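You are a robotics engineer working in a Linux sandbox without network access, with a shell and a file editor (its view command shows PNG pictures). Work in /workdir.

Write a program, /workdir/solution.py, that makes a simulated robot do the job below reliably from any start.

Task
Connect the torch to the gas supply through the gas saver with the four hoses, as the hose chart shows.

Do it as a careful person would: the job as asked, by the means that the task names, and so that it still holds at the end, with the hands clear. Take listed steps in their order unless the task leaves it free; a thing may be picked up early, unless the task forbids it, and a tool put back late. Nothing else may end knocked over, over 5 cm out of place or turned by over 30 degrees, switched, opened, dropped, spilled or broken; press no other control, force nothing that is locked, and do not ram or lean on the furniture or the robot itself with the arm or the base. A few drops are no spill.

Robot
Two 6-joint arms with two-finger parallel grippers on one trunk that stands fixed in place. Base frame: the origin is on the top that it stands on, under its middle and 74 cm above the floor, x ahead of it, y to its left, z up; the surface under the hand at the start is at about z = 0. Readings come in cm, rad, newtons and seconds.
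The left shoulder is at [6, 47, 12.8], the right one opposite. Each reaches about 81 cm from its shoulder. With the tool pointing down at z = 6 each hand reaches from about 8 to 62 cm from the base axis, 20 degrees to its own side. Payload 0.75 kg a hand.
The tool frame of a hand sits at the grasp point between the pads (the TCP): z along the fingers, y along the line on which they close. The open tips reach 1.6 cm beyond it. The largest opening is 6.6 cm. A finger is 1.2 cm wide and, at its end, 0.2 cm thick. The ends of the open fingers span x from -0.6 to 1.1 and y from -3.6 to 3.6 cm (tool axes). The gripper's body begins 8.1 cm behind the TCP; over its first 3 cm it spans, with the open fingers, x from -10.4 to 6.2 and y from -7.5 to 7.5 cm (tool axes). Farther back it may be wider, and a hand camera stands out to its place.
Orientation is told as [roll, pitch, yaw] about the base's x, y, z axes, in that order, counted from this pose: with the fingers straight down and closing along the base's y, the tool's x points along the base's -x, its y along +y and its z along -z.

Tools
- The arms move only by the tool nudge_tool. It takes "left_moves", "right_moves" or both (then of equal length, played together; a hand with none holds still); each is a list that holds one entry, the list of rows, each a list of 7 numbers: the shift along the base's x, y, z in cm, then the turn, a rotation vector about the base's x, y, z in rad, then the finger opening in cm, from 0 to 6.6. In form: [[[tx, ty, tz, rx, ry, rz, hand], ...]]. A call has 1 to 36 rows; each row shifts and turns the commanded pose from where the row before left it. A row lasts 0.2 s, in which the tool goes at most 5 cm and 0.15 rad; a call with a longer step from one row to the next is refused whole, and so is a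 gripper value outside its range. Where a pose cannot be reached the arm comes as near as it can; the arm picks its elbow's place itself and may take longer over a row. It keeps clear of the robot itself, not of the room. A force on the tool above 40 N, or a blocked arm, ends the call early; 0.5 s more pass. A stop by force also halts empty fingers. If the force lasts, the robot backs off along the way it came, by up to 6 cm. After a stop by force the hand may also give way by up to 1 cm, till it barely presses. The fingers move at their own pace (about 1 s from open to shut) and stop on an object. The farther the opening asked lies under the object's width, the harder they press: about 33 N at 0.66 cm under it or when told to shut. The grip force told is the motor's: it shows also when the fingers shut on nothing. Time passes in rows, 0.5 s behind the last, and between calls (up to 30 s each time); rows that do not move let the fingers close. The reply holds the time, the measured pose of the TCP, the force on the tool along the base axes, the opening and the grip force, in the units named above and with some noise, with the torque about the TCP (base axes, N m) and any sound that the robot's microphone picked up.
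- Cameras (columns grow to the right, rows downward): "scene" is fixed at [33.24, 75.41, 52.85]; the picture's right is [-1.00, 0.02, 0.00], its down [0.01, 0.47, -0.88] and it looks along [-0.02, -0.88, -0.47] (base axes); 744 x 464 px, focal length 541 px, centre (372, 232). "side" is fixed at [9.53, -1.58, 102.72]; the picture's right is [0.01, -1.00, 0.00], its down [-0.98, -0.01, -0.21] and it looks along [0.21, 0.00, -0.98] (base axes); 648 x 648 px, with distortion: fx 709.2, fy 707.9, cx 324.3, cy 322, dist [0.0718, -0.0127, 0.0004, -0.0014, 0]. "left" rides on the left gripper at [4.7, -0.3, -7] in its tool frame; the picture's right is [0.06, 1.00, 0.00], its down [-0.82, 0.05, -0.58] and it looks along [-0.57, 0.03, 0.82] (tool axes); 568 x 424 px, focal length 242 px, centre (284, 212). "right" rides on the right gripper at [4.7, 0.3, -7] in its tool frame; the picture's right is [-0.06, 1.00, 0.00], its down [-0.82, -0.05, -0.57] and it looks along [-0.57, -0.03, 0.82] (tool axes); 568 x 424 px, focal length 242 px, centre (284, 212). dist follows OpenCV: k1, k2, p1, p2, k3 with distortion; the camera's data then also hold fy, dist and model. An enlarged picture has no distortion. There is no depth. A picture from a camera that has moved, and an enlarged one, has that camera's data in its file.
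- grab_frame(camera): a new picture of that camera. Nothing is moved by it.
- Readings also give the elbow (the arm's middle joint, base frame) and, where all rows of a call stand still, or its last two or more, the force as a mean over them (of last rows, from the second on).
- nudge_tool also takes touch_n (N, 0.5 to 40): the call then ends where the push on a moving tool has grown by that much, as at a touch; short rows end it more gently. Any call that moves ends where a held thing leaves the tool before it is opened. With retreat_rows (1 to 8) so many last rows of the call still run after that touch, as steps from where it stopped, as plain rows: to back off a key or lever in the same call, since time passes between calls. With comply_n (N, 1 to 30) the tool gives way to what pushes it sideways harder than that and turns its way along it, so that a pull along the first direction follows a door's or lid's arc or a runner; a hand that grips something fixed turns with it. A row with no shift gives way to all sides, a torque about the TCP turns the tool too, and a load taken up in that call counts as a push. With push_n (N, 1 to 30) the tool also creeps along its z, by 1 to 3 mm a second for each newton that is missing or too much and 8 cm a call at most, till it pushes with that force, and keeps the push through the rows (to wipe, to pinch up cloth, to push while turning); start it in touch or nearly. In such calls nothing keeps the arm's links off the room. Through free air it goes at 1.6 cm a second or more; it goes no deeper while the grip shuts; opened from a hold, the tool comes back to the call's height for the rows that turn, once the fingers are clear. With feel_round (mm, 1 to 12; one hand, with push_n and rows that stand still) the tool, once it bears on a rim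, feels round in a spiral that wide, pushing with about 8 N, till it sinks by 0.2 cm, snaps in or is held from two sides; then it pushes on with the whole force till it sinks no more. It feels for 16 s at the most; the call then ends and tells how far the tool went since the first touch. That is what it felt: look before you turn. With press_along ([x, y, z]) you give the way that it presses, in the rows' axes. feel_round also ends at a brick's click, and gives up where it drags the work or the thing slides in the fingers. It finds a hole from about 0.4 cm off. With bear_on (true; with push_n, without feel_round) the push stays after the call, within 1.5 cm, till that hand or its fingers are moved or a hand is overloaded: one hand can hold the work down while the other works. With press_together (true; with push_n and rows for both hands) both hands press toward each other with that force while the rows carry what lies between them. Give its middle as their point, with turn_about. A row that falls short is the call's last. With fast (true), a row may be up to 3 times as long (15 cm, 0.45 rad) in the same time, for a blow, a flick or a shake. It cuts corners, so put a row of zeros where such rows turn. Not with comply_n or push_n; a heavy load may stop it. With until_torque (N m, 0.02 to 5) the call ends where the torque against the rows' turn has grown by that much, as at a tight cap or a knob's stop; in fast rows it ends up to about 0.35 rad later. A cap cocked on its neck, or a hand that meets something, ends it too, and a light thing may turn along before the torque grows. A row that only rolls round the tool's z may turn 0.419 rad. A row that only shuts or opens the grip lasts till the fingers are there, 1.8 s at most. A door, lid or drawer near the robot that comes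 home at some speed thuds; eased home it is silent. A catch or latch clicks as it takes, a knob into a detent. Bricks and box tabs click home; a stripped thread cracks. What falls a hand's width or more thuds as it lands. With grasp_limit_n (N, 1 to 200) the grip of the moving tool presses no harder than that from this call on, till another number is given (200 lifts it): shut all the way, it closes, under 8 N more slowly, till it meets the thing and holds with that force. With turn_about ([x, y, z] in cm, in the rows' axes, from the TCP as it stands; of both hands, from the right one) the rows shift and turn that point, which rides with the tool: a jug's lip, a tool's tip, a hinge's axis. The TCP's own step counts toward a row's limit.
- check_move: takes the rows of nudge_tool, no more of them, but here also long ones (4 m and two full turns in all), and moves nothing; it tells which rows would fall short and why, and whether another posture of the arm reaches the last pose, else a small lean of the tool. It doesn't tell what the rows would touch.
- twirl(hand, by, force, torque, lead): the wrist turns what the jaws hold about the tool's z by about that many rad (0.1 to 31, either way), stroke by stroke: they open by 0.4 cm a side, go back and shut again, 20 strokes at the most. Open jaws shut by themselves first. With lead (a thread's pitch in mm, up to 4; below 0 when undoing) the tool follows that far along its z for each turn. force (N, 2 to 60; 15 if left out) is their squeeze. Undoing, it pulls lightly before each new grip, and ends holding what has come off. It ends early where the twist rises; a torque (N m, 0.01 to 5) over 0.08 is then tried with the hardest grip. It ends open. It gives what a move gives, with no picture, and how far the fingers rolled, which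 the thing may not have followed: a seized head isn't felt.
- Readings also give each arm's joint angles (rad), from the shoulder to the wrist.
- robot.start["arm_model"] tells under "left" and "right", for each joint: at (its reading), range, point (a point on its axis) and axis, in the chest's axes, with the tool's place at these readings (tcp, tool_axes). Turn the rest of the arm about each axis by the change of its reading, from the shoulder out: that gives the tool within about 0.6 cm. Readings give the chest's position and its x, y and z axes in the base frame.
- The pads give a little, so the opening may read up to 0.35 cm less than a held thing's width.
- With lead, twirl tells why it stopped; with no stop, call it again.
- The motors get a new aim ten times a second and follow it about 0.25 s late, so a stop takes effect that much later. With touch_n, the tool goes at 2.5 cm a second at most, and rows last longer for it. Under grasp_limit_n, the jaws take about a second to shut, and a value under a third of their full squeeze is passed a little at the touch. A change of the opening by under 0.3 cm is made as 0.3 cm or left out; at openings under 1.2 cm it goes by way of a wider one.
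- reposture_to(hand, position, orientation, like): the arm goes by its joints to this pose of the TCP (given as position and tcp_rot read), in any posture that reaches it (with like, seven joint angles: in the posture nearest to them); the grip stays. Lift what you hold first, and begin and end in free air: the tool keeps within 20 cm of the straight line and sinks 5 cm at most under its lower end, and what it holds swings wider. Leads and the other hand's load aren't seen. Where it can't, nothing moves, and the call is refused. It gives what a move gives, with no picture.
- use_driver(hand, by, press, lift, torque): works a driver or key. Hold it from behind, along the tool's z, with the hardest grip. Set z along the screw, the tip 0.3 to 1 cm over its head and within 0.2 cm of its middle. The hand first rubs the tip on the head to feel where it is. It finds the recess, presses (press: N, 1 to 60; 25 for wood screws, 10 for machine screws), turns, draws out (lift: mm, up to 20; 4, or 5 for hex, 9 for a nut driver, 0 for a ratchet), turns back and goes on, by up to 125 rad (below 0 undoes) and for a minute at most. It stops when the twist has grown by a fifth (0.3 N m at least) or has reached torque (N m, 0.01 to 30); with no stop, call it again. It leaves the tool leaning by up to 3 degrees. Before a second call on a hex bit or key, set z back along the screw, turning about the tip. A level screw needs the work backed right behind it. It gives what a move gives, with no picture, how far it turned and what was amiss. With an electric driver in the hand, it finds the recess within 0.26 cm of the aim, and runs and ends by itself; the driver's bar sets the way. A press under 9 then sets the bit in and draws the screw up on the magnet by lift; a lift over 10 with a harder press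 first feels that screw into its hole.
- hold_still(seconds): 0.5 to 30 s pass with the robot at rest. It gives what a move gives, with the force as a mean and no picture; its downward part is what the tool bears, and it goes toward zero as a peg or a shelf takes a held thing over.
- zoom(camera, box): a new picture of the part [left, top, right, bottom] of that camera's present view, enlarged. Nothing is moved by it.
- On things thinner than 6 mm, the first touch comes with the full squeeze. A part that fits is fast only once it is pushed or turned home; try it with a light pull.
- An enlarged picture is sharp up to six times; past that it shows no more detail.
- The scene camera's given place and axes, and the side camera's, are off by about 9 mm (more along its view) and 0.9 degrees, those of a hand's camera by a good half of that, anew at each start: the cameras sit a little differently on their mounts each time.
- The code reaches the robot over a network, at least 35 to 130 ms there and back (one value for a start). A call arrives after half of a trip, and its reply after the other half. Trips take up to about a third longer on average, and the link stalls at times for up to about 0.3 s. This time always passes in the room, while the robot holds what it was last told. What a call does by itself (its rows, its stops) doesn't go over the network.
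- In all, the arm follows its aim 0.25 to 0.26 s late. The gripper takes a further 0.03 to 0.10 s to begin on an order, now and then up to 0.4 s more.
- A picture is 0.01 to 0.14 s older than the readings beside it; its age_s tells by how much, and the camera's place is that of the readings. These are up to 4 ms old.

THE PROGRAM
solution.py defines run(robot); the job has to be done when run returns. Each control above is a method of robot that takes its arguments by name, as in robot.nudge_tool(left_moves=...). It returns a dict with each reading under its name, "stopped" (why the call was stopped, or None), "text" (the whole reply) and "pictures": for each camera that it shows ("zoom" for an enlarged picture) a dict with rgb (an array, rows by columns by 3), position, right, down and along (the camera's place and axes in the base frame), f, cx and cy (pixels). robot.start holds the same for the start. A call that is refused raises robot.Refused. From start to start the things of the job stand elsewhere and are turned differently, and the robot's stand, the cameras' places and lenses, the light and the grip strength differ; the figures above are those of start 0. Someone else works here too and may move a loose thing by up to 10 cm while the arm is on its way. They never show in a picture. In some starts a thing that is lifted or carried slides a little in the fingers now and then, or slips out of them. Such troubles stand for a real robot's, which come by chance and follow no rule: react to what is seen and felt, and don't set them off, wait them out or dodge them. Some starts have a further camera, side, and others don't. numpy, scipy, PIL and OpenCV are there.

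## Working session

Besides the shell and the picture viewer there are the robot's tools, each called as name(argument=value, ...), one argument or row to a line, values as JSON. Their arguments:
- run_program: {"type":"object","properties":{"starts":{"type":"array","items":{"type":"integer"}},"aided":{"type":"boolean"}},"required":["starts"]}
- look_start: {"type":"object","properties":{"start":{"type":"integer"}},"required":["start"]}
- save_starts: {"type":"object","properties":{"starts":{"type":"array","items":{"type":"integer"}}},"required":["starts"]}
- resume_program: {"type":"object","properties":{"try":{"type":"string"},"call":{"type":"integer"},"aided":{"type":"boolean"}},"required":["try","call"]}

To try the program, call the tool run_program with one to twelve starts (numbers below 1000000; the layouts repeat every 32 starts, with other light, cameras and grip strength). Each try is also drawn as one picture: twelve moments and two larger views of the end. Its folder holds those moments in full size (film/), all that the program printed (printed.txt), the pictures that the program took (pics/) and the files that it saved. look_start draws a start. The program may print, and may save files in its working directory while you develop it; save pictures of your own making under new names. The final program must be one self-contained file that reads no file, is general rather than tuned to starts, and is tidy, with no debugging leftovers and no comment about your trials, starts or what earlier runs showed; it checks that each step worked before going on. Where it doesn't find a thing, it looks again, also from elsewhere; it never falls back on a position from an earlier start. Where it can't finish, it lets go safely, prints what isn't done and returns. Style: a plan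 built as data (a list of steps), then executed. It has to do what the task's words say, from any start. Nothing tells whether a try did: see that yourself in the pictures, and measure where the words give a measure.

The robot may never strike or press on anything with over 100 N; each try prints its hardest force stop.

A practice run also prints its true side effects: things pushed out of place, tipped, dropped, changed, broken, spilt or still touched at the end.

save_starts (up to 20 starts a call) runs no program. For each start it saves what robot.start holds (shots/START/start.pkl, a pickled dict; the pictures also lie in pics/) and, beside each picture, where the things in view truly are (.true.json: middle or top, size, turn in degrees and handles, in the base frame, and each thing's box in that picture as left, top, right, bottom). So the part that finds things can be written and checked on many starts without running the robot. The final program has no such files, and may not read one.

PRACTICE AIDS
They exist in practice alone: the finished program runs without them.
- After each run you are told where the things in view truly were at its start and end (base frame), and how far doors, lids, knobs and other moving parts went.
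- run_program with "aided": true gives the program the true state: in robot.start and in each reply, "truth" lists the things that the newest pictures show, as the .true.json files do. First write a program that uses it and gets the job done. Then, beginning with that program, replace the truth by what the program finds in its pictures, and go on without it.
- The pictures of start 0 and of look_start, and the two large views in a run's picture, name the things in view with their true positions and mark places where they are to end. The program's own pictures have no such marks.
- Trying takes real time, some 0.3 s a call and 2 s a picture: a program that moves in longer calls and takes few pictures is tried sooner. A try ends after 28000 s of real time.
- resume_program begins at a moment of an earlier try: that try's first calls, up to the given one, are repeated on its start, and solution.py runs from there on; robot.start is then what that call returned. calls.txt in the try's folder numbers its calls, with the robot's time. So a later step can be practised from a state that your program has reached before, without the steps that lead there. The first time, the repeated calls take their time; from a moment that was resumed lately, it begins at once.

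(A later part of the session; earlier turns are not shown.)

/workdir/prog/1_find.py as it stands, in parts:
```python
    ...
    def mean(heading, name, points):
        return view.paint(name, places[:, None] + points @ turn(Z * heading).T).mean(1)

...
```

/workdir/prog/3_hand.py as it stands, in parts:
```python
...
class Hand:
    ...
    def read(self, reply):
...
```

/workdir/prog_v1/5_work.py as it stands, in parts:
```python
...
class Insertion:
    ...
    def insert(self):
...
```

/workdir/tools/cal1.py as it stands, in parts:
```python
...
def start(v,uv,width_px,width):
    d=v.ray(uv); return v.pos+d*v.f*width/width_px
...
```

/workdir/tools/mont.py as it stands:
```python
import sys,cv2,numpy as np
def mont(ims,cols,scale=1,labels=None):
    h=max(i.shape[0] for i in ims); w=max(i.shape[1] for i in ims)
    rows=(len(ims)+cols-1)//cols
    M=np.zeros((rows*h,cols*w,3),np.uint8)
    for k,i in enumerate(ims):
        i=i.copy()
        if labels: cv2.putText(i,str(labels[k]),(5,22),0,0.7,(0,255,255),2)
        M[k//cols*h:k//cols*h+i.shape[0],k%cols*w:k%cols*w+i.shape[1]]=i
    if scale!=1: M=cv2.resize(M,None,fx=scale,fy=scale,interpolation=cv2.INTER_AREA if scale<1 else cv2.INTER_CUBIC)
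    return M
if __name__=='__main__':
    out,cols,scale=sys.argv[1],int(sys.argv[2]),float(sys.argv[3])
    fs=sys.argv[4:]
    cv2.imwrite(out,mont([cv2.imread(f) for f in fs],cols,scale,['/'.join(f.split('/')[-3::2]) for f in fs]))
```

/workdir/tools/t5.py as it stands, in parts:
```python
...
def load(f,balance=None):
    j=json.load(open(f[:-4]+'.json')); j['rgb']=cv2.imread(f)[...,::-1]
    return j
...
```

```bash
cd /workdir; cat tools/at.py; cat tools/sum.sh; cat tools/ed.py; ls runs; grep -nE "hose |>>>|SETBACK|tug|hover|RESULT|DEPTH" runs/021_start4/notes.txt | cut -c1-190 | head -120
```

```text
"""at.py RUN.START call[,call...] [cols scale]: pictures taken at or last before these calls"""
import cv2,glob,sys,json
sys.path.insert(0,'/workdir/tools')
from mont import mont
r,s=sys.argv[1].split('.'); d=f'/workdir/runs/{int(r):03d}_start{s}'
calls=[l.split() for l in open(d+'/calls.txt')]
fs=[f for f in glob.glob(d+'/pics/*.png') if '/000_' not in f]; fs.sort(key=lambda f:int(f.split('/')[-1].split('_')[0]))
pc=[int(c[0]) for c in calls if c[3] in('zoom','grab_frame')]
assert len(pc)==len(fs),(len(pc),len(fs))
sel=[]
for k in sys.argv[2].split(','):
    if '-' in k: a,b=map(int,k.split('-')); sel+=[i for i,c in enumerate(pc) if a<=c<=b]
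    else: sel.append(max(i for i,c in enumerate(pc) if c<=int(k)))
cols=int(sys.argv[3]) if len(sys.argv)>3 else 3; sc=float(sys.argv[4]) if len(sys.argv)>4 else 0.7
cv2.imwrite('/workdir/v/a.jpg',mont([cv2.resize(cv2.imread(fs[i]),(568,424)) for i in sel],cols,sc,[str(pc[i]) for i in sel]))
print([(pc[i],fs[i].split('/')[-1]) for i in sel])
#!/bin/bash
# short summary of runs
for d in /workdir/runs/$1_*; do echo "== $(basename $d) $(grep 'real time' $d/notes.txt | cut -c1-40) snaps $(grep -c 'heard: snap' $d/notes.txt) feel $(grep -c 'went since' $d/notes.txt) again $(grep -c '  again' $d/notes.txt) depth $(grep DEPTH $d/notes.txt | awk '{print $3}' | sort -n | sed -n '1p;$p' | tr '\n' ' ')"
grep -E "SETBACK|out of reach|blocked|pop|thud|hidden|left the tool|force above|slip|leant" $d/notes.txt | grep -v 'drawn clear' | cut -c1-${2:-170} | head -${3:-12}; echo "   tugs $(grep -c '  tug ' $d/notes.txt)"; done
def sub(p,a,b):
    p='/workdir/prog/'+p; s=open(p).read(); assert a in s,(p,a); open(p,'w').write(s.replace(a,b))
def between(p,a,b,new):
    p='/workdir/prog/'+p; s=open(p).read(); i=s.index(a); j=s.index(b,i) if b else len(s); open(p,'w').write(s[:i]+new+s[j:])
003_start0
004_start0
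005_start0
006_start0
007_start0
008_start0
009_start0
010_start0
011_start0
012_start0
013_start0
013_start3
014_start0
015_start0
015_start3
016_start12
016_start16
016_start17
016_start18
016_start2
016_start24
016_start25
016_start3
016_start30
016_start31
016_start5
016_start9
017_start0
018_start2
018_start3
018_start5
018_start9
019_start12
019_start16
019_start17
019_start18
019_start2
019_start24
019_start3
019_start5
020_start2
021_start1
021_start10
021_start11
021_start16
021_start24
021_start25
021_start30
021_start31
021_start4
021_start6
021_start7
021_start8
53:[96]    hose blue 0.9 [33. 10.  0.] [30. 36.  0.] 
54:[96]    hose blue 1.9 [ 40.  -3. -15.] [ 33. -27. -15.] 
55:[96]    hose red 1.9 [ 30. -23. -30.] [ 35.  -9. -30.] 
56:[96]    hose red 2.7 [37. 19.  0.] [37.  4.  0.] 
57:[96] >>> the blue socket of the gas saver OUT right 0.3 0.1
58:[98]    hover [39.92 -3.1   0.61] [ -0.6  -0.7 -12.2] 1.0 moved [ 0.04  0.38 -0.26]
93:[134] RESULT the blue socket of the gas saver OUT True [ 1.51 -0.08 -0.04]
96:[138]    DEPTH 1.41 [ 0.01 -0.   -0.  ] [-0.   -0.01  0.02]
97:[154]    hose blue 0.9 [30. 36.  0.] [33. 10.  0.] 
98:[154]    hose blue 1.4 [ 33. -28.  -7.] gas saver OUT 
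99:[154]    hose red 2.3 [37.  4.  0.] [37. 19.  0.] 
100:[154]    hose red 3.7 [37. 16.  0.] [38.  1.  0.] 
101:[154] >>> the red socket of the gas saver OUT None None None
102:[154]    tug left 2 [33.53 15.5   0.75] [0.  0.  1.3] 0.3 [-5.   -8.66  0.  ] 2.29
104:[160]    hose grip 0.61 [31.91 18.19  1.6 ]
105:[162]    tugged [-4.83 -8.34  1.51] [-2.3  3.6 -0.3]
106:[164] SETBACK plug a hose into the red socket of the gas saver OUT its plug had to be drawn clear first
107:[180]    hose blue 1.3 [31.  8. 30.] [30. 36. 15.] 
108:[180]    hose blue 1.9 [ 33. -27.  -3.] gas saver OUT 
109:[180]    hose red 3.1 [37.  4. 30.] [32. 11.  0.] 
110:[180]    hose red 4.1 [32.  7.  0.] [ 35.  -9. -30.] 
111:[180] >>> the red socket of the gas saver IN left 0.3 0.0
112:[182]    hover [37.11  3.6   0.57] [ 2.1 -0.7 35.2] 1.0 moved [-0.32 -0.23 -0.3 ]
147:[216] RESULT the red socket of the gas saver IN True [1.43 0.09 0.02]
150:[220]    DEPTH 1.43 [ 0.03  0.01 -0.  ] [-0.02  0.01  0.06]
151:[236]    hose blue 0.9 [30. 36.  0.] [ 31.   9. -15.] 
152:[236]    hose blue 1.4 [ 33. -27.  -3.] gas saver OUT 
153:[236]    hose red 4.8 [ 30. -22. -30.] [ 35.  -9. -30.] 
154:[236]    hose red 5.7 [ 30. -19. -30.] [ 35.  -6. -30.] 
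155:[236] >>> the blue socket of the supply left 0.3 0.0
156:[238]    hover [29.32 35.06  0.64] [-1.3 -0.7  2.3] 0.95 moved [-0.4  -1.41 -0.23]
190:[270] RESULT the blue socket of the supply True [ 1.36  0.02 -0.01]
193:[274]    DEPTH 1.42 [ 0.02 -0.    0.  ] [-0.05 -0.    0.07]
194:[290]    hose blue 1.5 [ 33. -28.  -4.] gas saver OUT 
195:[290]    hose blue 3.0 [ 33. -24.  -1.] gas saver OUT 
196:[290]    hose red 5.3 [ 30. -22. -30.] [ 35.  -9. -30.] 
197:[290]    hose red 5.6 [ 30. -19. -30.] [ 35.  -6. -30.] 
198:[290] >>> the blue socket of the torch right 0.3 0.0
199:[292]    hover [ 32.89 -27.04   0.65] [ 0.5  0.2 -8.8] 0.96 moved [-0.33  0.46 -0.22]
230:[322] RESULT the blue socket of the torch True [ 1.35 -0.03  0.17]
233:[326]    DEPTH 1.41 [ 0.01 -0.    0.  ] [-0.03 -0.    0.04]
234:[342]    hose blue 2.9 gas saver OUT torch 
235:[342]    hose red 3.0 [ 30. -22. -30.] [ 35.  -9. -30.] 
236:[342]    hose red 3.9 [ 30. -19. -30.] [ 35.  -6. -30.] 
237:[342]    hose blue 4.8 [ 31.  10. -30.] supply 
238:[342] >>> the blue socket of the gas saver IN left 0.3 0.0
239:[344]    hover [31.    9.31  0.77] [ -0.3   4.1 -28.9] 1.0 moved [-0.28 -0.69 -0.1 ]
240:[346]    tug left 2 [27.88 11.19  0.75] [  0.    0.  -36.4] 0.3 [-3.9  -2.25  0.  ] 0.36
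242:[352]    hose grip 0.61 [28.29 11.41  2.14]
243:[354]    tugged [-3.65 -1.8   1.77] [-0.2  3.7  0.5]
244:[356] SETBACK plug a hose into the blue socket of the gas saver IN its plug had to be drawn clear first
245:[372]    hose red 2.9 [ 35.  -9. -30.] [ 30. -22. -30.] 
246:[372]    hose blue 3.3 gas saver OUT torch 
247:[372]    hose red 3.6 [ 30. -19. -30.] [ 35.  -6. -30.] 
248:[372]    hose blue 4.4 [ 27.   8. -45.] supply 
249:[372] >>> the blue socket of the gas saver IN left 0.3 0.0
250:[374]    hover [26.3   6.9   0.98] [  2.4   9.5 -48.2] 0.99 moved [-0.42 -0.7   0.11]
251:[376]    tug left 5 [22.47 11.18  0.75] [  0.    0.  -52.7] 0.3 [2.25 3.9  0.  ] 0.36
253:[382]    hose grip 0.92 [22.63 11.48  1.57]
254:[384]    tugged [2.47 3.82 1.29] [-0.4  1.2 -1.9]
255:[386] SETBACK plug a hose into the blue socket of the gas saver IN its plug had to be drawn clear first
256:[402]    hose red 3.0 [ 35.  -9. -30.] [ 30. -22. -30.] 
257:[402]    hose blue 3.2 gas saver OUT torch 
258:[402]    hose red 4.1 [ 30. -19. -30.] [ 35.  -6. -30.] 
259:[402]    hose blue 4.5 [ 30.  13. -30.] supply 
260:[402] >>> the blue socket of the gas saver IN left 0.3 0.0
261:[404]    hover [29.65 12.23  0.89] [  1.    7.8 -31.4] 1.0 moved [-0.37 -0.74  0.02]
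299:[442] RESULT the blue socket of the gas saver IN True [ 1.41  0.08 -0.06]
302:[446]    DEPTH 1.4 [ 0.    0.03 -0.  ] [-0.03  0.03  0.03]
303:[462]    hose red 3.1 [ 30. -23. -30.] [ 35.  -9. -30.] 
304:[462]    hose blue 3.2 gas saver OUT torch 
305:[462]    hose red 4.4 [ 30. -19. -30.] [ 35.  -6. -30.] 
306:[462]    hose blue 4.4 [ 45. -29.   0.] gas saver OUT 
309:[464]    DEPTH 1.4 [0.   0.01 0.  ] [-0.04  0.01  0.04]
310:[464] SETBACK plug a hose into the red socket of the supply the red hose is not seen
311:[480]    hose red 3.1 [ 35.  -9. -30.] [ 30. -22. -30.] 
312:[480]    hose blue 3.4 gas saver OUT torch 
313:[480]    hose red 3.9 [ 30. -19. -30.] [ 35.  -6. -30.] 
314:[480]    hose blue 4.1 [ 45. -29.   5.] gas saver OUT 
315:[480] SETBACK plug a hose into the red socket of the torch the red hose is not seen
316:[494]    hose red 3.0 [ 35.  -9. -30.] [ 30. -22. -30.] 
317:[494]    hose blue 3.1 gas saver OUT torch 
318:[494]    hose red 4.0 [ 30. -19. -30.] [ 35.  -6. -30.] 
319:[494]    hose blue 4.9 [ 45. -29.   0.] gas saver OUT 
322:[496]    DEPTH 1.41 [0.01 0.01 0.  ] [-0.03  0.01  0.03]
323:[496] SETBACK plug a hose into the red socket of the supply the red hose is not seen
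324:[512]    hose red 3.0 [ 35.  -9. -30.] [ 30. -22. -30.] 
325:[512]    hose blue 3.4 gas saver OUT torch 
326:[512]    hose blue 4.0 [ 45. -29.   3.] gas saver OUT 
327:[512]    hose red 4.1 [ 35.  -6. -30.] [ 30. -19. -30.] 
328:[512] SETBACK plug a hose into the red socket of the gas saver OUT the red hose is not seen
329:[526]    hose red 2.8 [ 30. -23. -30.] [ 35.  -9. -30.] 
330:[526]    hose blue 3.1 gas saver OUT torch 
331:[526]    hose red 4.1 [ 30. -19. -30.] [ 35.  -6. -30.] 
332:[526]    hose blue 4.2 [ 45. -29.   3.] gas saver OUT 
333:[526] SETBACK plug a hose into the red socket of the torch the red hose is not seen
334:[540]    hose red 3.0 [ 35.  -9. -30.] [ 30. -22. -30.] 
335:[540]    hose blue 3.1 gas saver OUT torch 
336:[540]    hose red 3.7 [ 35.  -6. -30.] [ 30. -19. -30.] 
337:[540]    hose blue 4.4 [ 45. -29.   3.] gas saver OUT 
340:[542]    DEPTH 1.42 [0.02 0.01 0.  ] [-0.02  0.01  0.05]
341:[542] SETBACK plug a hose into the red socket of the supply the red hose is not seen
342:[558]    hose red 2.8 [ 35.  -9. -30.] [ 30. -22. -30.] 
343:[558]    hose blue 3.0 gas saver OUT torch 
344:[558]    hose red 3.9 [ 35.  -6. -30.] [ 30. -19. -30.] 
345:[558]    hose blue 4.2 [ 45. -29.   7.] gas saver OUT 
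346:[558] SETBACK plug a hose into the red socket of the gas saver OUT the red hose is not seen
347:[572]    hose red 3.2 [ 35.  -9. -30.] [ 30. -22. -30.] 
348:[572]    hose blue 3.4 gas saver OUT torch 
349:[572]    hose red 4.0 [ 35.  -6. -30.] [ 30. -19. -30.] 
350:[572]    hose blue 6.4 gas saver IN supply 
351:[572] SETBACK plug a hose into the red socket of the torch the red hose is not seen
352:[586]    hose red 2.7 [ 30. -22. -30.] [ 35.  -9. -30.] 
353:[586]    hose blue 2.8 gas saver OUT torch 
354:[586]    hose blue 3.8 [ 45. -29.   5.] gas saver OUT 
355:[586]    hose red 4.1 [ 35.  -6. -30.] [ 30. -19. -30.] 
358:[588]    DEPTH 1.4 [-0.    0.01  0.  ] [-0.04  0.01  0.04]
359:[588] SETBACK plug a hose into the red socket of the supply the red hose is not seen
360:[604]    hose red 3.1 [ 30. -23. -30.] [ 35.  -9. -30.] 
361:[604]    hose blue 3.4 gas saver OUT torch 
```

```bash
cd /workdir; head -52 runs/021_start4/notes.txt | cut -c1-170; for d in runs/021_*; do echo $d $(grep -E "askew|fingers \[" $d/notes.txt | cut -d' ' -f2- | tr '\n' ' '); done
```

```text
[7] left fingers [ 0.1  -0.18 -0.59] 0.95
[14] right fingers [-0.7  -0.37 -0.08] 0.96
[18]    socket hits [1.0] [43.32 34.04  3.98] [-0.   2.2  0.2]
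[20]    socket hits [1.0] [43.24 35.7   3.73] [0.  3.  2.6]
[21]    socket fit 0.89
[23]    socket hits [1.0] [42.77 29.53  3.35] [0.  3.5 1.6]
[25]    socket hits [0.96] [43.37 29.95  3.64] [0.  2.6 2.3]
[26]    socket fit 0.86
[28]    socket hits [0.98] [43.18 16.02  3.23] [-0.   2.7  2.4]
[30]    socket hits [0.95] [43.58 15.77  3.58] [0.  2.7 2.6]
[31]    socket fit 0.91
[33]    socket hits [1.0] [43.24 10.05  3.24] [0.  2.7 1.8]
[35]    socket hits [1.0] [43.63  9.74  3.57] [-0.   2.9  2.1]
[36]    socket fit 0.97
[38]    socket hits [1.0] [43.91  0.05  3.  ] [-0.   2.1  2.1]
[40]    socket hits [1.0] [43.72 -0.36  3.43] [-0.   2.9  2.1]
[41]    socket fit 0.94
[43]    socket hits [0.99] [43.27 -6.35  3.07] [-0.   3.3  0.8]
[45]    socket hits [0.92] [43.72 -6.47  3.34] [-0.   3.2  1.5]
[46]    socket fit 0.86
[46] left the blue socket of the supply [43.48 35.73  4.3 ] [ 0.  -0.8  3.3]
[46] left the red socket of the supply [43.67 30.02  4.29] [ 0.  -1.1  3.2]
[46] left the red socket of the gas saver IN [43.86 15.84  4.31] [ 0.  -0.9  3.3]
[46] left the blue socket of the gas saver IN [43.91  9.8   4.27] [ 0.  -0.4  3.1]
[46] left the blue socket of the gas saver OUT [43.99 -0.29  4.14] [ 0.  -0.5  2.8]
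[46] left the red socket of the gas saver OUT [44.02 -6.34  4.04] [ 0.  -0.6  2.5]
[46] askew [ 0.44 -4.12 -0.98]
[52]    socket hits [1.0, 0.23, 0.16] [ 43.15 -29.01   3.52] [ 0.   2.8 -0.1]
[54]    socket hits [1.0] [ 43.66 -29.01   3.82] [-0.   2.4 -1.1]
[55]    socket fit 0.98
[57]    socket hits [0.98, 0.19, 0.15] [ 43.65 -24.46   3.52] [ 0.   2.3 -0.8]
[59]    socket hits [0.92, 0.09] [ 43.89 -24.12   3.74] [-0.   1.8 -1.1]
[60]    socket fit 0.9
[62]    socket hits [0.98] [ 43.88 -10.23   3.68] [ 0.   1.  -0.9]
[64]    socket hits [0.93] [44.06 -9.74  3.82] [ 0.   1.4 -1.2]
[65]    socket fit 0.95
[67]    socket hits [0.99, 0.09] [44.15 -4.22  3.52] [-0.  -0.3 -1.2]
[69]    socket hits [0.97] [44.11 -3.72  3.76] [ 0.   1.2 -1.1]
[70]    socket fit 0.97
[72]    socket hits [1.0] [43.84  5.95  3.38] [-0.   1.  -0.3]
[74]    socket hits [0.98] [44.1   6.29  3.61] [ 0.   1.5 -0.7]
[75]    socket fit 0.97
[77]    socket hits [1.0] [43.97 12.09  3.17] [0.  1.2 0.2]
[79]    socket hits [0.93] [44.3  12.4   3.35] [-0.   1.1 -0.4]
[80]    socket fit 0.94
[80] right the blue socket of the torch [ 43.86 -28.75   4.2 ] [ 0.   0.5 -1.4]
[80] right the red socket of the torch [ 44.07 -23.88   4.19] [ 0.  -0.4 -1.3]
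[80] right the red socket of the gas saver OUT [44.21 -9.51  4.28] [ 0.  -0.6 -1.4]
[80] right the blue socket of the gas saver OUT [44.25 -3.49  4.2 ] [ 0.  -0.5 -1.2]
[80] right the blue socket of the gas saver IN [44.25  6.49  4.07] [ 0.  -0.  -1.2]
[80] right the red socket of the gas saver IN [44.47 12.48  3.8 ] [ 0.  -0.5 -1.5]
[80] askew [-3.02 -2.44  1.38]
runs/021_start1 left fingers [-0.45 -0.08 -0.24] 0.99 right fingers [ 0.67 0.16 -0.2 ] 0.99 askew [-5.93 -1.91 3.8 ] askew [-0.92 3.75 3.63]
runs/021_start10 left fingers [ 0.03 0.45 -0.2 ] 1.0 right fingers [ 0.07 0.42 -0.31] 1.0 askew [-0.51 -2.63 1.18] askew [-0.73 -0.61 -0.83]
runs/021_start11 left fingers [0.03 0.2 0.4 ] 1.0 right fingers [ 0.35 0.05 -0.48] 1.0 askew [-0.85 -1.58 1.07] askew [-1.96 3.94 2.4 ]
runs/021_start16 left fingers [-0.06 -0.1 -0.35] 1.0 right fingers [-0.04 -0.33 0.37] 1.0 askew [-1.45 -2.53 1.62] askew [-0.06 3.16 -1.53]
runs/021_start24 left fingers [ 0.6 -0.34 -0.77] 0.98 right fingers [ 0.62 -0.04 -0.89] 1.0 askew [-0. 2.29 0.19] askew [ 0.02 -3.47 1.69]
runs/021_start25 left fingers [ 0.27 -0.4 -0.58] 1.0 right fingers [0.28 0.28 0.61] 1.0 askew [-1.04 4.37 2.45] askew [ 3.13 -0.87 2.73]
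runs/021_start30 left fingers [-0.08 -0.24 -0.14] 1.0 right fingers [ 0.06 0.01 -0.27] 1.0 askew [-2.52 -0.14 -0.93] askew [ 2.55 -2.33 -1.02]
runs/021_start31 left fingers [0.07 0.31 0.23] 0.99 right fingers [ 0.17 0.34 -0.29] 1.0 askew [-0.57 -1.88 -4.79] askew [-1.88 -2.85 1.49]
runs/021_start4 left fingers [ 0.1 -0.18 -0.59] 0.95 right fingers [-0.7 -0.37 -0.08] 0.96 askew [ 0.44 -4.12 -0.98] askew [-3.02 -2.44 1.38]
runs/021_start6 left fingers [ 0.04 -0.07 0.28] 0.98 right fingers [ 0.69 -0.57 -0.35] 0.95 askew [-0.68 -4.11 1.06] askew [-0.24 -0.55 -2.54]
runs/021_start7 left fingers [-0.64 -0.27 0.27] 1.0 right fingers [-0.27 0.25 0.13] 1.0 askew [0.05 2.21 0.73] askew [ 1.69 0.35 -1.91]
runs/021_start8 left fingers [-0.03 0.53 0.32] 0.98 right fingers [-0.82 0.05 0.45] 1.0 askew [ 1.42 -1.85 -2.38] askew [ 0.9 0.24 -2.02]
```

```bash
cd /workdir; cat tools/truth.py; ls runs/021_start4; cat runs/021_start4/pics/000_left.json | head -50; ls shots | head -50
```

```text
import json,glob,pickle,numpy as np
def things(s):
    out={}
    for f in sorted(glob.glob(f'/workdir/shots/{s}/pics/*.true.json')):
        for t in json.load(open(f))['things']:
            out[(t['name'],tuple(t['centre']))]=t
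    return list(out.values())
if __name__=='__main__':
    for s in range(32):
        T=things(s)
        st=pickle.load(open(f'/workdir/shots/{s}/start.pkl','rb'))
        print(s,list(st['pictures']),st['left_position'],st['right_position'],st['arm_model']['left']['point'][0], [(t['name'],t['centre'],t.get('yaw')) for t in T if 'hose' not in t['name'] or 'chart' in t['name']])
        print('    ',' '.join(f"{t['name'][0]}({t['centre'][0]},{t['centre'][1]},{t['centre'][2]};{t['yaw']:.0f},{t['tilt']})" for t in sorted(T,key=lambda t:-t['centre'][1]) if 'plug' in t['name']))
calls.txt
film
film.png
log.pkl
notes.txt
pics
printed.txt
solution.py
{"position": [24.56, 19.59, 36.43], "right": [-0.0552, 0.9984, 0.0105], "down": [0.8228, 0.0395, 0.567], "along": [0.5657, 0.04, -0.8237], "f": 242.1, "cx": 284.0, "cy": 212.0, "age_s": 0.05}0
1
10
11
12
13
14
15
16
17
18
19
2
20
21
22
23
24
25
26
27
28
29
3
30
31
4
5
6
7
8
9
```

```bash
cd /workdir; python - <<'E'
import glob,re,numpy as np
for d in sorted(glob.glob('runs/0[12][1789]_*')):
    try: L=open(d+'/notes.txt').read().split('\n')
    except: continue
    P={}
    for l in L:
        m=re.match(r'\[\d+\] (left|right) (the .*?) \[(.*?)\] \[(.*?)\]',l)
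        if m: P.setdefault(m[2],{})[m[1]]=np.array(m[3].split(),float)
    D=[v['left']-v['right'] for v in P.values() if len(v)==2]
    if D: print(d,len(D),np.mean(D,0).round(2),np.std(D,0).round(2))
E
grep -nE "hose |>>>|SETBACK|tug|hover|RESULT|DEPTH|\*" runs/021_start8/notes.txt | grep -v "heard\|went since" | cut -c1-170 | head -130
```

```text
runs/017_start0 4 [ 0.46  0.63 -0.57] [0.06 0.06 0.07]
runs/018_start3 3 [ 0.06 -0.36 -0.15] [0.1  0.06 0.05]
runs/018_start9 2 [ 0.78  0.33 -0.18] [0.02 0.01 0.07]
runs/019_start12 3 [-0.34  0.27  0.04] [0.01 0.03 0.02]
runs/019_start17 2 [-0.68 -0.64  0.47] [0.01 0.03 0.02]
runs/019_start18 4 [ 0.65  0.7  -0.32] [0.07 0.06 0.16]
runs/019_start2 3 [ 1.04  0.65 -0.13] [0.07 0.01 0.08]
runs/019_start3 2 [ 0.06 -0.41 -0.08] [0.12 0.08 0.02]
runs/019_start5 4 [ 0.05  1.89 -0.27] [0.17 0.06 0.21]
runs/021_start1 1 [-0.27 -1.22 -0.06] [0. 0. 0.]
runs/021_start10 3 [0.03 1.14 0.07] [0.06 0.05 0.06]
runs/021_start11 3 [ 0.13  0.29 -0.11] [0.1  0.05 0.12]
runs/021_start16 3 [ 0.18 -0.62  0.06] [0.1  0.05 0.06]
runs/021_start24 3 [-0.86  0.95  0.12] [0.05 0.   0.08]
runs/021_start25 2 [-0.03 -1.92  0.08] [0.05 0.07 0.17]
runs/021_start30 2 [ 0.04 -0.09 -0.07] [0.02 0.08 0.08]
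runs/021_start31 2 [-0.38  1.55  0.06] [0.06 0.01 0.02]
runs/021_start4 4 [-0.35  3.26  0.1 ] [0.16 0.08 0.28]
runs/021_start6 3 [0.27 1.73 0.17] [0.12 0.08 0.04]
runs/021_start7 2 [ 0.11 -0.99 -0.06] [0.09 0.02 0.04]
runs/021_start8 3 [ 0.6   0.86 -0.29] [0.08 0.02 0.05]
49:[91]    hose blue 1.3 [32. -9. 15.] [ 37. -34.  15.] 
50:[91]    hose red 2.1 [ 37. -24. -15.] [ 39. -10. -15.] 
51:[91]    hose blue 2.1 [ 39.  31. -15.] [ 34.   4. -15.] 
52:[91]    hose red 3.0 [30. 25. 15.] [33. 11. 15.] 
53:[91] >>> the red socket of the supply left 0.3 0.0
54:[93]    hover [30.03 25.07  0.8 ] [ 0.2 -0.5 14.9] 0.95 moved [-0.18 -0.13 -0.07]
87:[124] RESULT the red socket of the supply True [1.3  0.03 0.12]
90:[128]    DEPTH 1.43 [0.03 0.   0.  ] [-0.01 -0.    0.04]
91:[144]    hose blue 0.9 [ 37. -34.  15.] [32. -9. 15.] 
92:[144]    hose blue 1.9 [ 40.  32. -45.] [ 34.   5. -45.] 
93:[144]    hose red 2.2 [ 39. -10. -15.] [ 36. -24. -15.] 
94:[144]    hose red 3.2 [ 33.  11. -15.] supply 
95:[144] >>> the red socket of the gas saver OUT right 0.3 0.0
96:[146]    hover [39.08 -9.54  1.02] [ 0.3  0.5 -9.8] 1.0 moved [-0.    0.06  0.15]
135:[185] RESULT the red socket of the gas saver OUT True [1.38 0.01 0.02]
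138:[189]    DEPTH 1.4 [ 0.   -0.01  0.  ] [-0.01 -0.01  0.01]
139:[205]    hose blue 1.1 [32. -9. 15.] [ 37. -34.  15.] 
140:[205]    hose blue 1.8 [ 40.  32. -42.] [ 34.   5. -45.] 
141:[205]    hose red 2.3 [ 37. -24.   0.] gas saver OUT 
142:[205]    hose red 3.2 [ 33.  11. -15.] supply 
143:[205] >>> the red socket of the gas saver IN left 0.3 0.0
144:[207]    hover [33.11 10.41  0.84] [  8.   -1.2 -16.1] 0.99 moved [-0.07 -0.32 -0.03]
171:[236] RESULT the red socket of the gas saver IN True [ 1.31  0.1  -0.02]
174:[240]    DEPTH 1.41 [0.01 0.02 0.  ] [ 0.01  0.02 -0.  ]
175:[256]    hose blue 1.2 [ 37. -34.  15.] [32. -9. 15.] 
176:[256]    hose blue 2.2 [ 44.   4. -45.] [ 41.  32. -30.] 
177:[256]    hose red 2.2 [ 37. -24.   0.] gas saver OUT 
178:[256]    hose red 3.2 supply gas saver IN 
179:[256] >>> the blue socket of the gas saver OUT right 0.3 0.0
180:[258]    hover [31.73 -8.92  1.07] [ 0.   0.2 10.9] 1.0 moved [ 0.04 -0.08  0.2 ]
216:[293] RESULT the blue socket of the gas saver OUT True [ 1.34 -0.03 -0.06]
219:[297]    DEPTH 1.39 [-0.01 -0.03  0.  ] [-0.03 -0.03  0.02]
220:[313]    hose blue 2.0 [ 37. -34.   0.] gas saver OUT 
221:[313]    hose blue 2.2 [ 44.   4. -45.] [ 40.  32. -30.] 
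222:[313]    hose red 2.4 [ 37. -24.   0.] gas saver OUT 
223:[313]    hose red 2.9 gas saver IN supply 
224:[313] >>> the red socket of the torch right 0.3 0.0
225:[315]    hover [ 36.78 -24.49   1.02] [4.6 0.3 2.4] 0.98 moved [ 0.02 -0.09  0.15]
255:[345] RESULT the red socket of the torch True [1.36 0.05 0.14]
258:[349]    DEPTH 1.41 [ 0.01 -0.01  0.  ] [-0.04 -0.01  0.05]
259:[365]    hose blue 1.7 [ 37. -34.   0.] gas saver OUT 
260:[365]    hose blue 2.2 [ 40.  32. -30.] [ 44.   4. -45.] 
261:[365]    hose red 2.5 gas saver OUT torch 
262:[365]    hose red 2.7 supply gas saver IN 
263:[365] >>> the blue socket of the torch right 0.3 0.0
264:[367]    hover [ 36.76 -33.8    0.96] [-0.  0. -3.] 0.99 moved [ 0.01 -0.14  0.09]
297:[400] RESULT the blue socket of the torch True [1.36 0.03 0.04]
300:[404]    DEPTH 1.42 [ 0.02 -0.    0.  ] [-0.03 -0.    0.05]
301:[420]    hose blue 2.0 [ 44.   4. -45.] [ 41.  32. -30.] 
302:[420]    hose red 2.4 torch gas saver OUT 
303:[420]    hose blue 2.5 torch gas saver OUT 
304:[420]    hose red 3.0 supply gas saver IN 
305:[420] >>> the blue socket of the supply None None None
306:[420]    tug left 3 [36.61 33.7   0.75] [  0.    0.  -14.5] 0.3 [-3.9  -2.25  0.  ] 0.36
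307:[425]       * 578.6 ["stopped in row 9 (left hand): the force on the tool changed by as much as was asked; the commanded pose now lies on the row's line, as far along
308:[426]    hose grip 0.57 [36.35 32.88  1.67]
309:[428]    tugged [-3.88 -1.99  1.4 ] [ 0.4 -0.2 -0.6]
310:[430] SETBACK plug a hose into the blue socket of the supply its plug had to be drawn clear first
311:[446]    hose blue 1.7 [ 37.  31. -15.] [ 44.   4. -45.] 
312:[446]    hose red 2.4 torch gas saver OUT 
313:[446]    hose blue 2.4 torch gas saver OUT 
314:[446]    hose red 3.1 supply gas saver IN 
315:[446] >>> the blue socket of the gas saver IN None None None
316:[446]    tug left 2 [41.19  6.4   0.75] [  0.    0.  -44.2] 0.3 [-5.    8.66  0.  ] 1.08
317:[451]       * 618.5 ["stopped in row 9 (left hand): the force on the tool changed by as much as was asked; the commanded pose now lies on the row's line, as far along
318:[452]    hose grip 0.46 [40.64  5.27  2.24]
319:[454]       * 623.9 ["stopped in row 8 (left hand): the force on the tool changed by as much as was asked; the commanded pose now lies on the row's line, as far along
320:[454]    tugged [-0.85  2.15  1.45] [-3.5  3.7 -0.8]
321:[456] SETBACK plug a hose into the blue socket of the gas saver IN its plug had to be drawn clear first
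322:[472]    hose blue 1.9 [ 43.   6. -30.] [ 37.  31. -15.] 
323:[472]    hose blue 2.3 gas saver OUT torch 
324:[472]    hose red 2.5 gas saver OUT torch 
325:[472]    hose red 3.4 supply gas saver IN 
326:[472] >>> the blue socket of the supply left 0.36 0.0
327:[474]    hover [36.44 30.41  0.68] [ -1.6   0.1 -19.2] 0.99 moved [-0.27 -0.66 -0.19]
357:[503] RESULT the blue socket of the supply True [ 1.27 -0.01  0.12]
360:[507]    DEPTH 1.41 [0.01 0.01 0.  ] [-0.05  0.01  0.06]
361:[523]    hose blue 2.2 gas saver OUT torch 
362:[523]    hose red 2.4 torch gas saver OUT 
363:[523]    hose blue 2.5 [ 43.   6. -30.] supply 
364:[523]    hose red 3.0 supply gas saver IN 
365:[523] >>> the blue socket of the gas saver IN None None None
366:[523]    tug left 21 [28.99 15.38  0.75] [  0.    0.  -35.2] 0.3 [-5.    8.66  0.  ] 0.83
367:[528]       * 728.1 ["stopped in row 8 (left hand): the force on the tool changed by as much as was asked; the commanded pose now lies on the row's line, as far along
368:[529]    hose grip 0.61 [28.94 14.67  2.32]
369:[531]       * 733.5 ['stopped in row 6 (left hand): the held thing left the tool; the commanded pose is now the measured one']
370:[531]    tugged [-1.16  2.17  1.35] [0.2 0.8 0. ]
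371:[533] SETBACK plug a hose into the blue socket of the gas saver IN its plug had to be drawn clear first
372:[549]    hose blue 2.3 gas saver OUT torch 
373:[549]    hose red 2.4 torch gas saver OUT 
374:[549]    hose red 3.4 gas saver IN supply 
375:[549]    hose blue 9.0 [ 43.   6. -45.] supply 
376:[549] >>> the blue socket of the gas saver IN None None None
377:[549]    tug left 21 [28.85 14.89  0.75] [  0.    0.  -23.1] 0.3 [-5.    8.66  0.  ] 0.8
378:[554]       * 766.6 ["stopped in row 8 (left hand): the force on the tool changed by as much as was asked; the commanded pose now lies on the row's line, as far along
379:[555]    hose grip 0.61 [28.82 14.31  2.36]
380:[557]       * 771.6 ['stopped in row 5 (left hand): the held thing left the tool; the commanded pose is now the measured one']
381:[557]    tugged [-0.96  1.65  1.22] [ 0.2 -0.5  0.1]
382:[559] SETBACK plug a hose into the blue socket of the gas saver IN its plug had to be drawn clear first
383:[575]    hose blue 2.5 torch gas saver OUT 
384:[575]    hose red 2.6 torch gas saver OUT 
385:[575]    hose red 3.5 gas saver IN supply 
386:[575]    hose blue 11.6 [ 43.   7. -45.] supply 
387:[575] >>> the blue socket of the gas saver IN None None None
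388:[575]    tug left 11 [35.7  12.66  0.75] [  0.    0.  -24.4] 0.3 [-5.    8.66  0.  ] 0.8
389:[577] SETBACK plug a hose into the blue socket of the gas saver IN the blue hose is not where it was seen
390:[593]    hose red 2.6 torch gas saver OUT 
391:[593]    hose blue 2.6 torch gas saver OUT 
392:[593]    hose red 3.6 gas saver IN supply 
393:[593]    hose blue 13.8 [ 43.   6. -45.] supply 
394:[593] >>> the blue socket of the gas saver IN None None None
395:[593]    tug left 12 [35.   13.02  0.75] [  0.    0.  -32.1] 0.3 [-5.    8.66  0.  ] 0.8
396:[595] SETBACK plug a hose into the blue socket of the gas saver IN the blue hose is not where it was seen
397:[611]    hose blue 2.5 torch gas saver OUT 
398:[611]    hose red 2.7 torch gas saver OUT 
399:[611]    hose red 3.3 supply gas saver IN 
400:[611]    hose blue 12.9 [ 43.   6. -45.] supply 
401:[611] >>> the blue socket of the gas saver IN None None None
402:[611]    tug left 21 [29.11 15.28  0.75] [  0.    0.  -17.9] 0.3 [-5.    8.66  0.  ] 0.8
403:[616]       * 856.3 ["stopped in row 9 (left hand): the force on the tool changed by as much as was asked; the commanded pose now lies on the row's line, as far along
404:[617]    hose grip 0.65 [28.89 14.15  2.33]
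405:[619]       * 861.8 ['stopped in row 7 (left hand): the held thing left the tool; the commanded pose is now the measured one']
406:[619]    tugged [-1.48  2.5   1.32] [-0.4  0.   0.4]
407:[621] SETBACK plug a hose into the blue socket of the gas saver IN its plug had to be drawn clear first
408:[637]    hose blue 2.3 torch gas saver OUT 
409:[637]    hose red 2.7 torch gas saver OUT 
410:[637]    hose red 3.8 supply gas saver IN 
411:[637]    hose blue 15.5 [ 43.   7. -45.] supply 
412:[637] >>> the blue socket of the gas saver IN None None None
413:[637]    tug left 21 [29.04 15.08  0.75] [  0.    0.  -19.2] 0.3 [-5.    8.66  0.  ] 0.8
```

```bash
cd /workdir; python tools/at.py 21.8 81,133,199,246,441,448,450,463,513,525,527,539 3 0.8; grep -n "tug\|RESULT" runs/021_start8/notes.txt | head -0; sed -n '449,457p;526,533p' runs/021_start8/calls.txt | cut -c1-200
```

```text
[(81, '093_left.png'), (132, '155_left.png'), (197, '228_left.png'), (246, '282_left.png'), (441, '489_right.png'), (448, '496_zoom.png'), (450, '498_zoom.png'), (462, '511_left.png'), (513, '564_left.png'), (525, '576_zoom.png'), (527, '578_zoom.png'), (539, '591_left.png')]
449 616.0 s nudge_tool
450 616.0 s zoom
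451 618.5 s nudge_tool
452 620.7 s nudge_tool
453 621.9 s nudge_tool
454 623.9 s nudge_tool
455 625.1 s nudge_tool
456 628.1 s nudge_tool
457 629.5 s nudge_tool
526 725.9 s nudge_tool
527 725.9 s zoom
528 728.1 s nudge_tool
529 730.3 s nudge_tool
530 731.5 s nudge_tool
531 733.5 s nudge_tool
532 734.7 s nudge_tool
533 736.9 s nudge_tool
```

View /workdir/v/a.jpg

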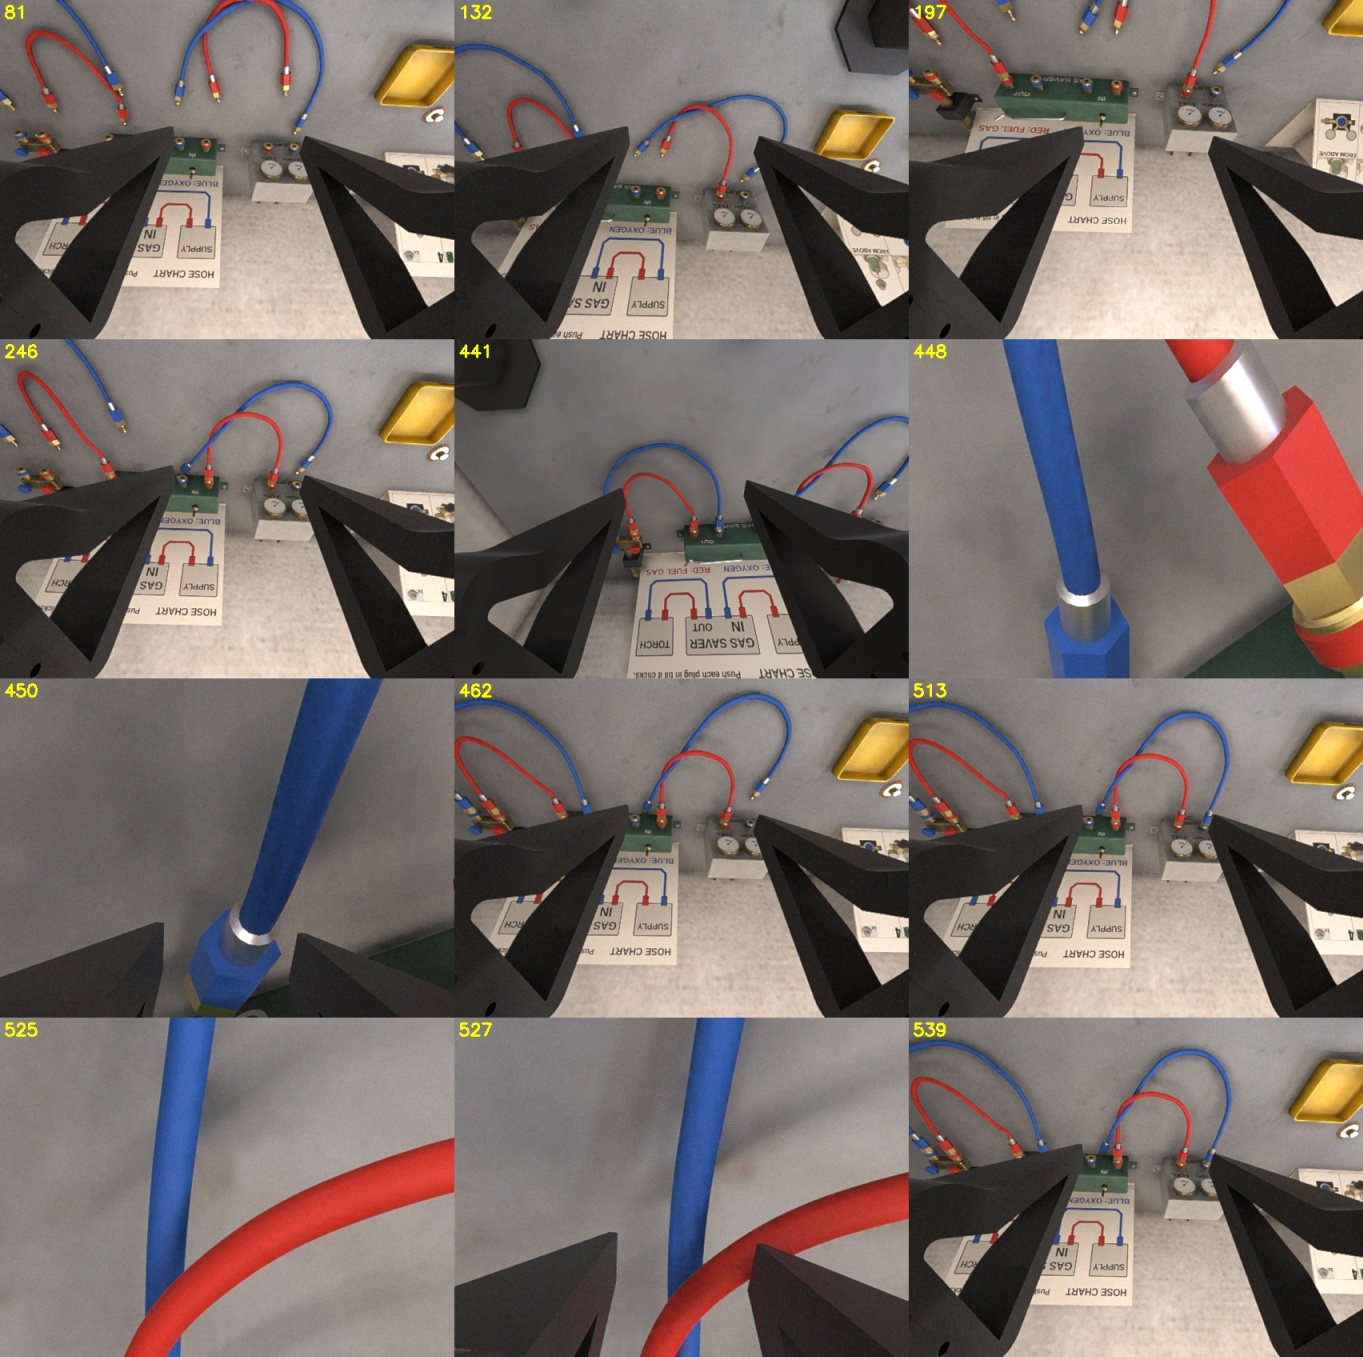

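```bash
cd /workdir; python - <<'E'
import cv2,sys,glob
sys.path.insert(0,'tools')
from mont import mont
d='runs/021_start8/pics/'
import os
fs=sorted(glob.glob(d+'*_left.png'),key=lambda f:int(os.path.basename(f).split('_')[0]))
sel=['092_left.png','154_left.png','226_left.png','281_left.png','510_left.png','563_left.png']
ims=[]
for s in sel:
    n=int(s[:3]); f=min(fs,key=lambda f:abs(int(os.path.basename(f).split('_')[0])-n)); im=cv2.imread(f); print(f)
    ims.append(cv2.resize(im[0:260,180:440],(520,520),interpolation=cv2.INTER_CUBIC))
cv2.imwrite('v/a.jpg',mont(ims,3,1.0,sel))
E
ls runs/021_start8/film
```

```text
runs/021_start8/pics/091_left.png
runs/021_start8/pics/155_left.png
runs/021_start8/pics/226_left.png
runs/021_start8/pics/280_left.png
runs/021_start8/pics/509_left.png
runs/021_start8/pics/562_left.png
00_0s.png
01_35s.png
02_70s.png
03_120s.png
04_176s.png
05_246s.png
06_339s.png
07_473s.png
08_621s.png
09_767s.png
10_897s.png
11_1009s.png
```

View /workdir/v/a.jpg

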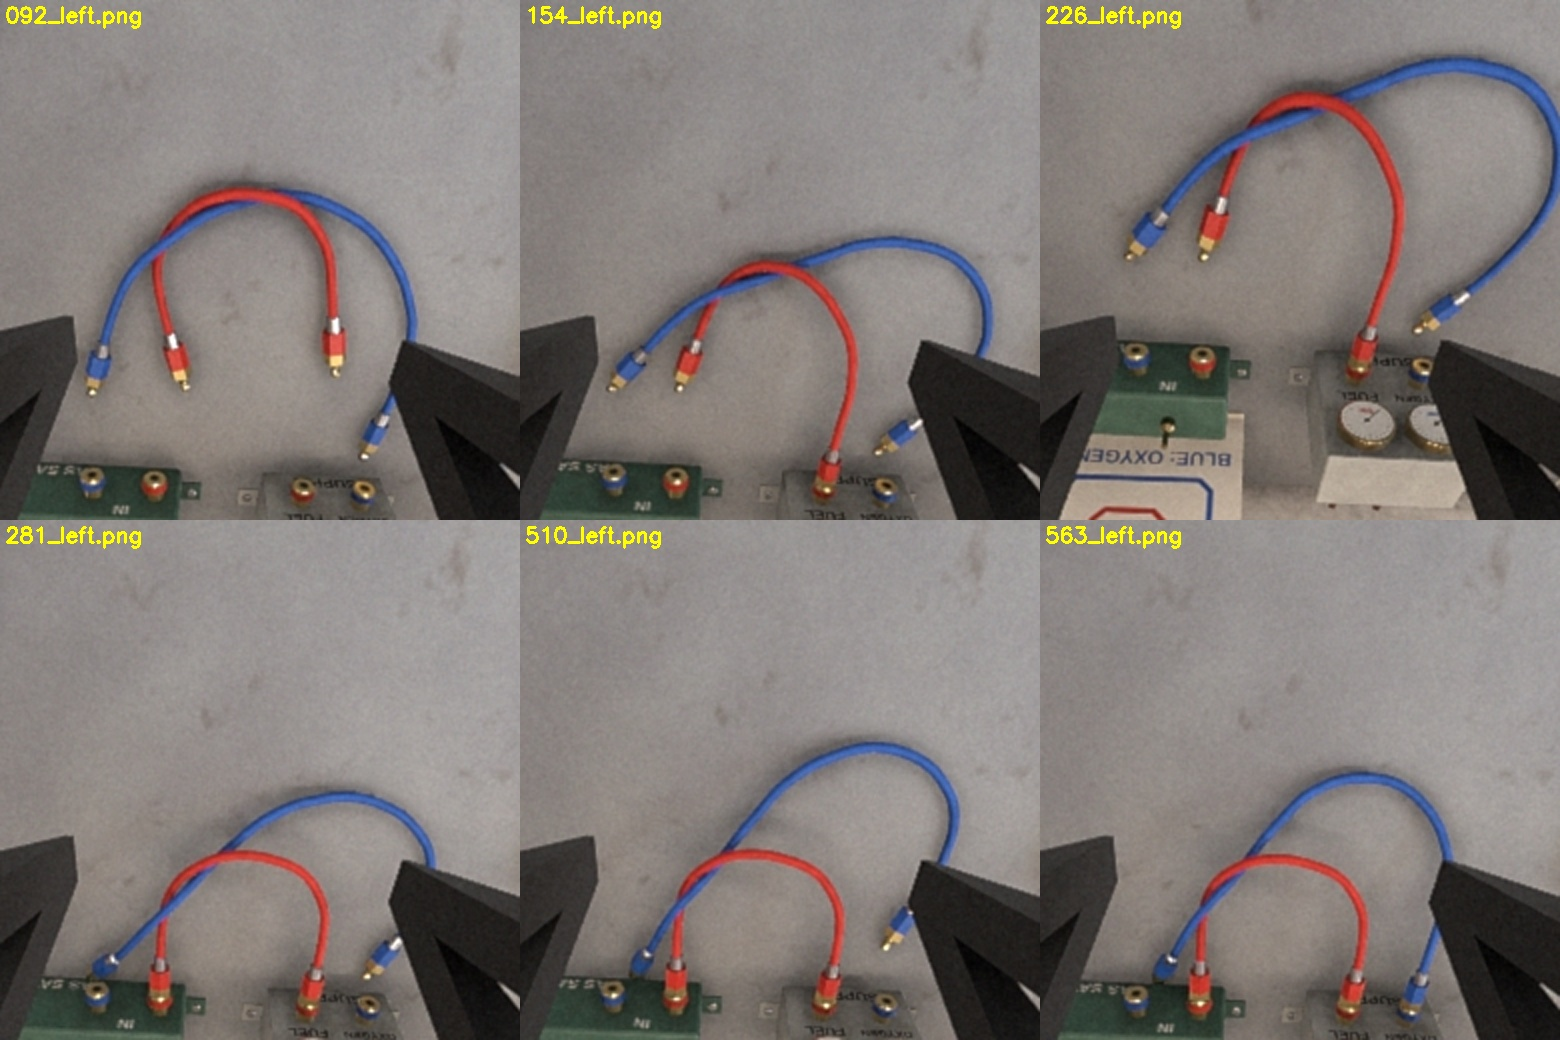

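```bash
cd /workdir; python - <<'E'
import cv2,sys,glob,json,pickle,numpy as np
sys.path.insert(0,'tools')
from mont import mont
ims=[];lab=[]
for s in range(32):
    st=pickle.load(open(f'shots/{s}/start.pkl','rb'))
    xs=np.arange(52,8,-0.16); ys=np.arange(50,-50,-0.16)
    P=np.stack(np.broadcast_arrays(xs[:,None],ys[None],0.45),-1)
    p=st['pictures'].get('side') or st['pictures']['scene']
    out=np.zeros(P.shape,np.uint8)
    def warp(p):
        R=np.array([p['right'],p['down'],p['along']]); q=(P-p['position'])@R.T
        uv=(q[...,:2]/q[...,2:]*p['f']+[p['cx'],p['cy']]).astype(np.float32)
        return cv2.remap(np.asarray(p['rgb']),uv,None,cv2.INTER_LINEAR)
    out=warp(st['pictures']['scene'])
    ims.append(out[...,::-1].copy()); lab.append(str(s))
cv2.imwrite('v/a.jpg',mont(ims,4,0.75,lab))
E
```

```text
(no output)
```

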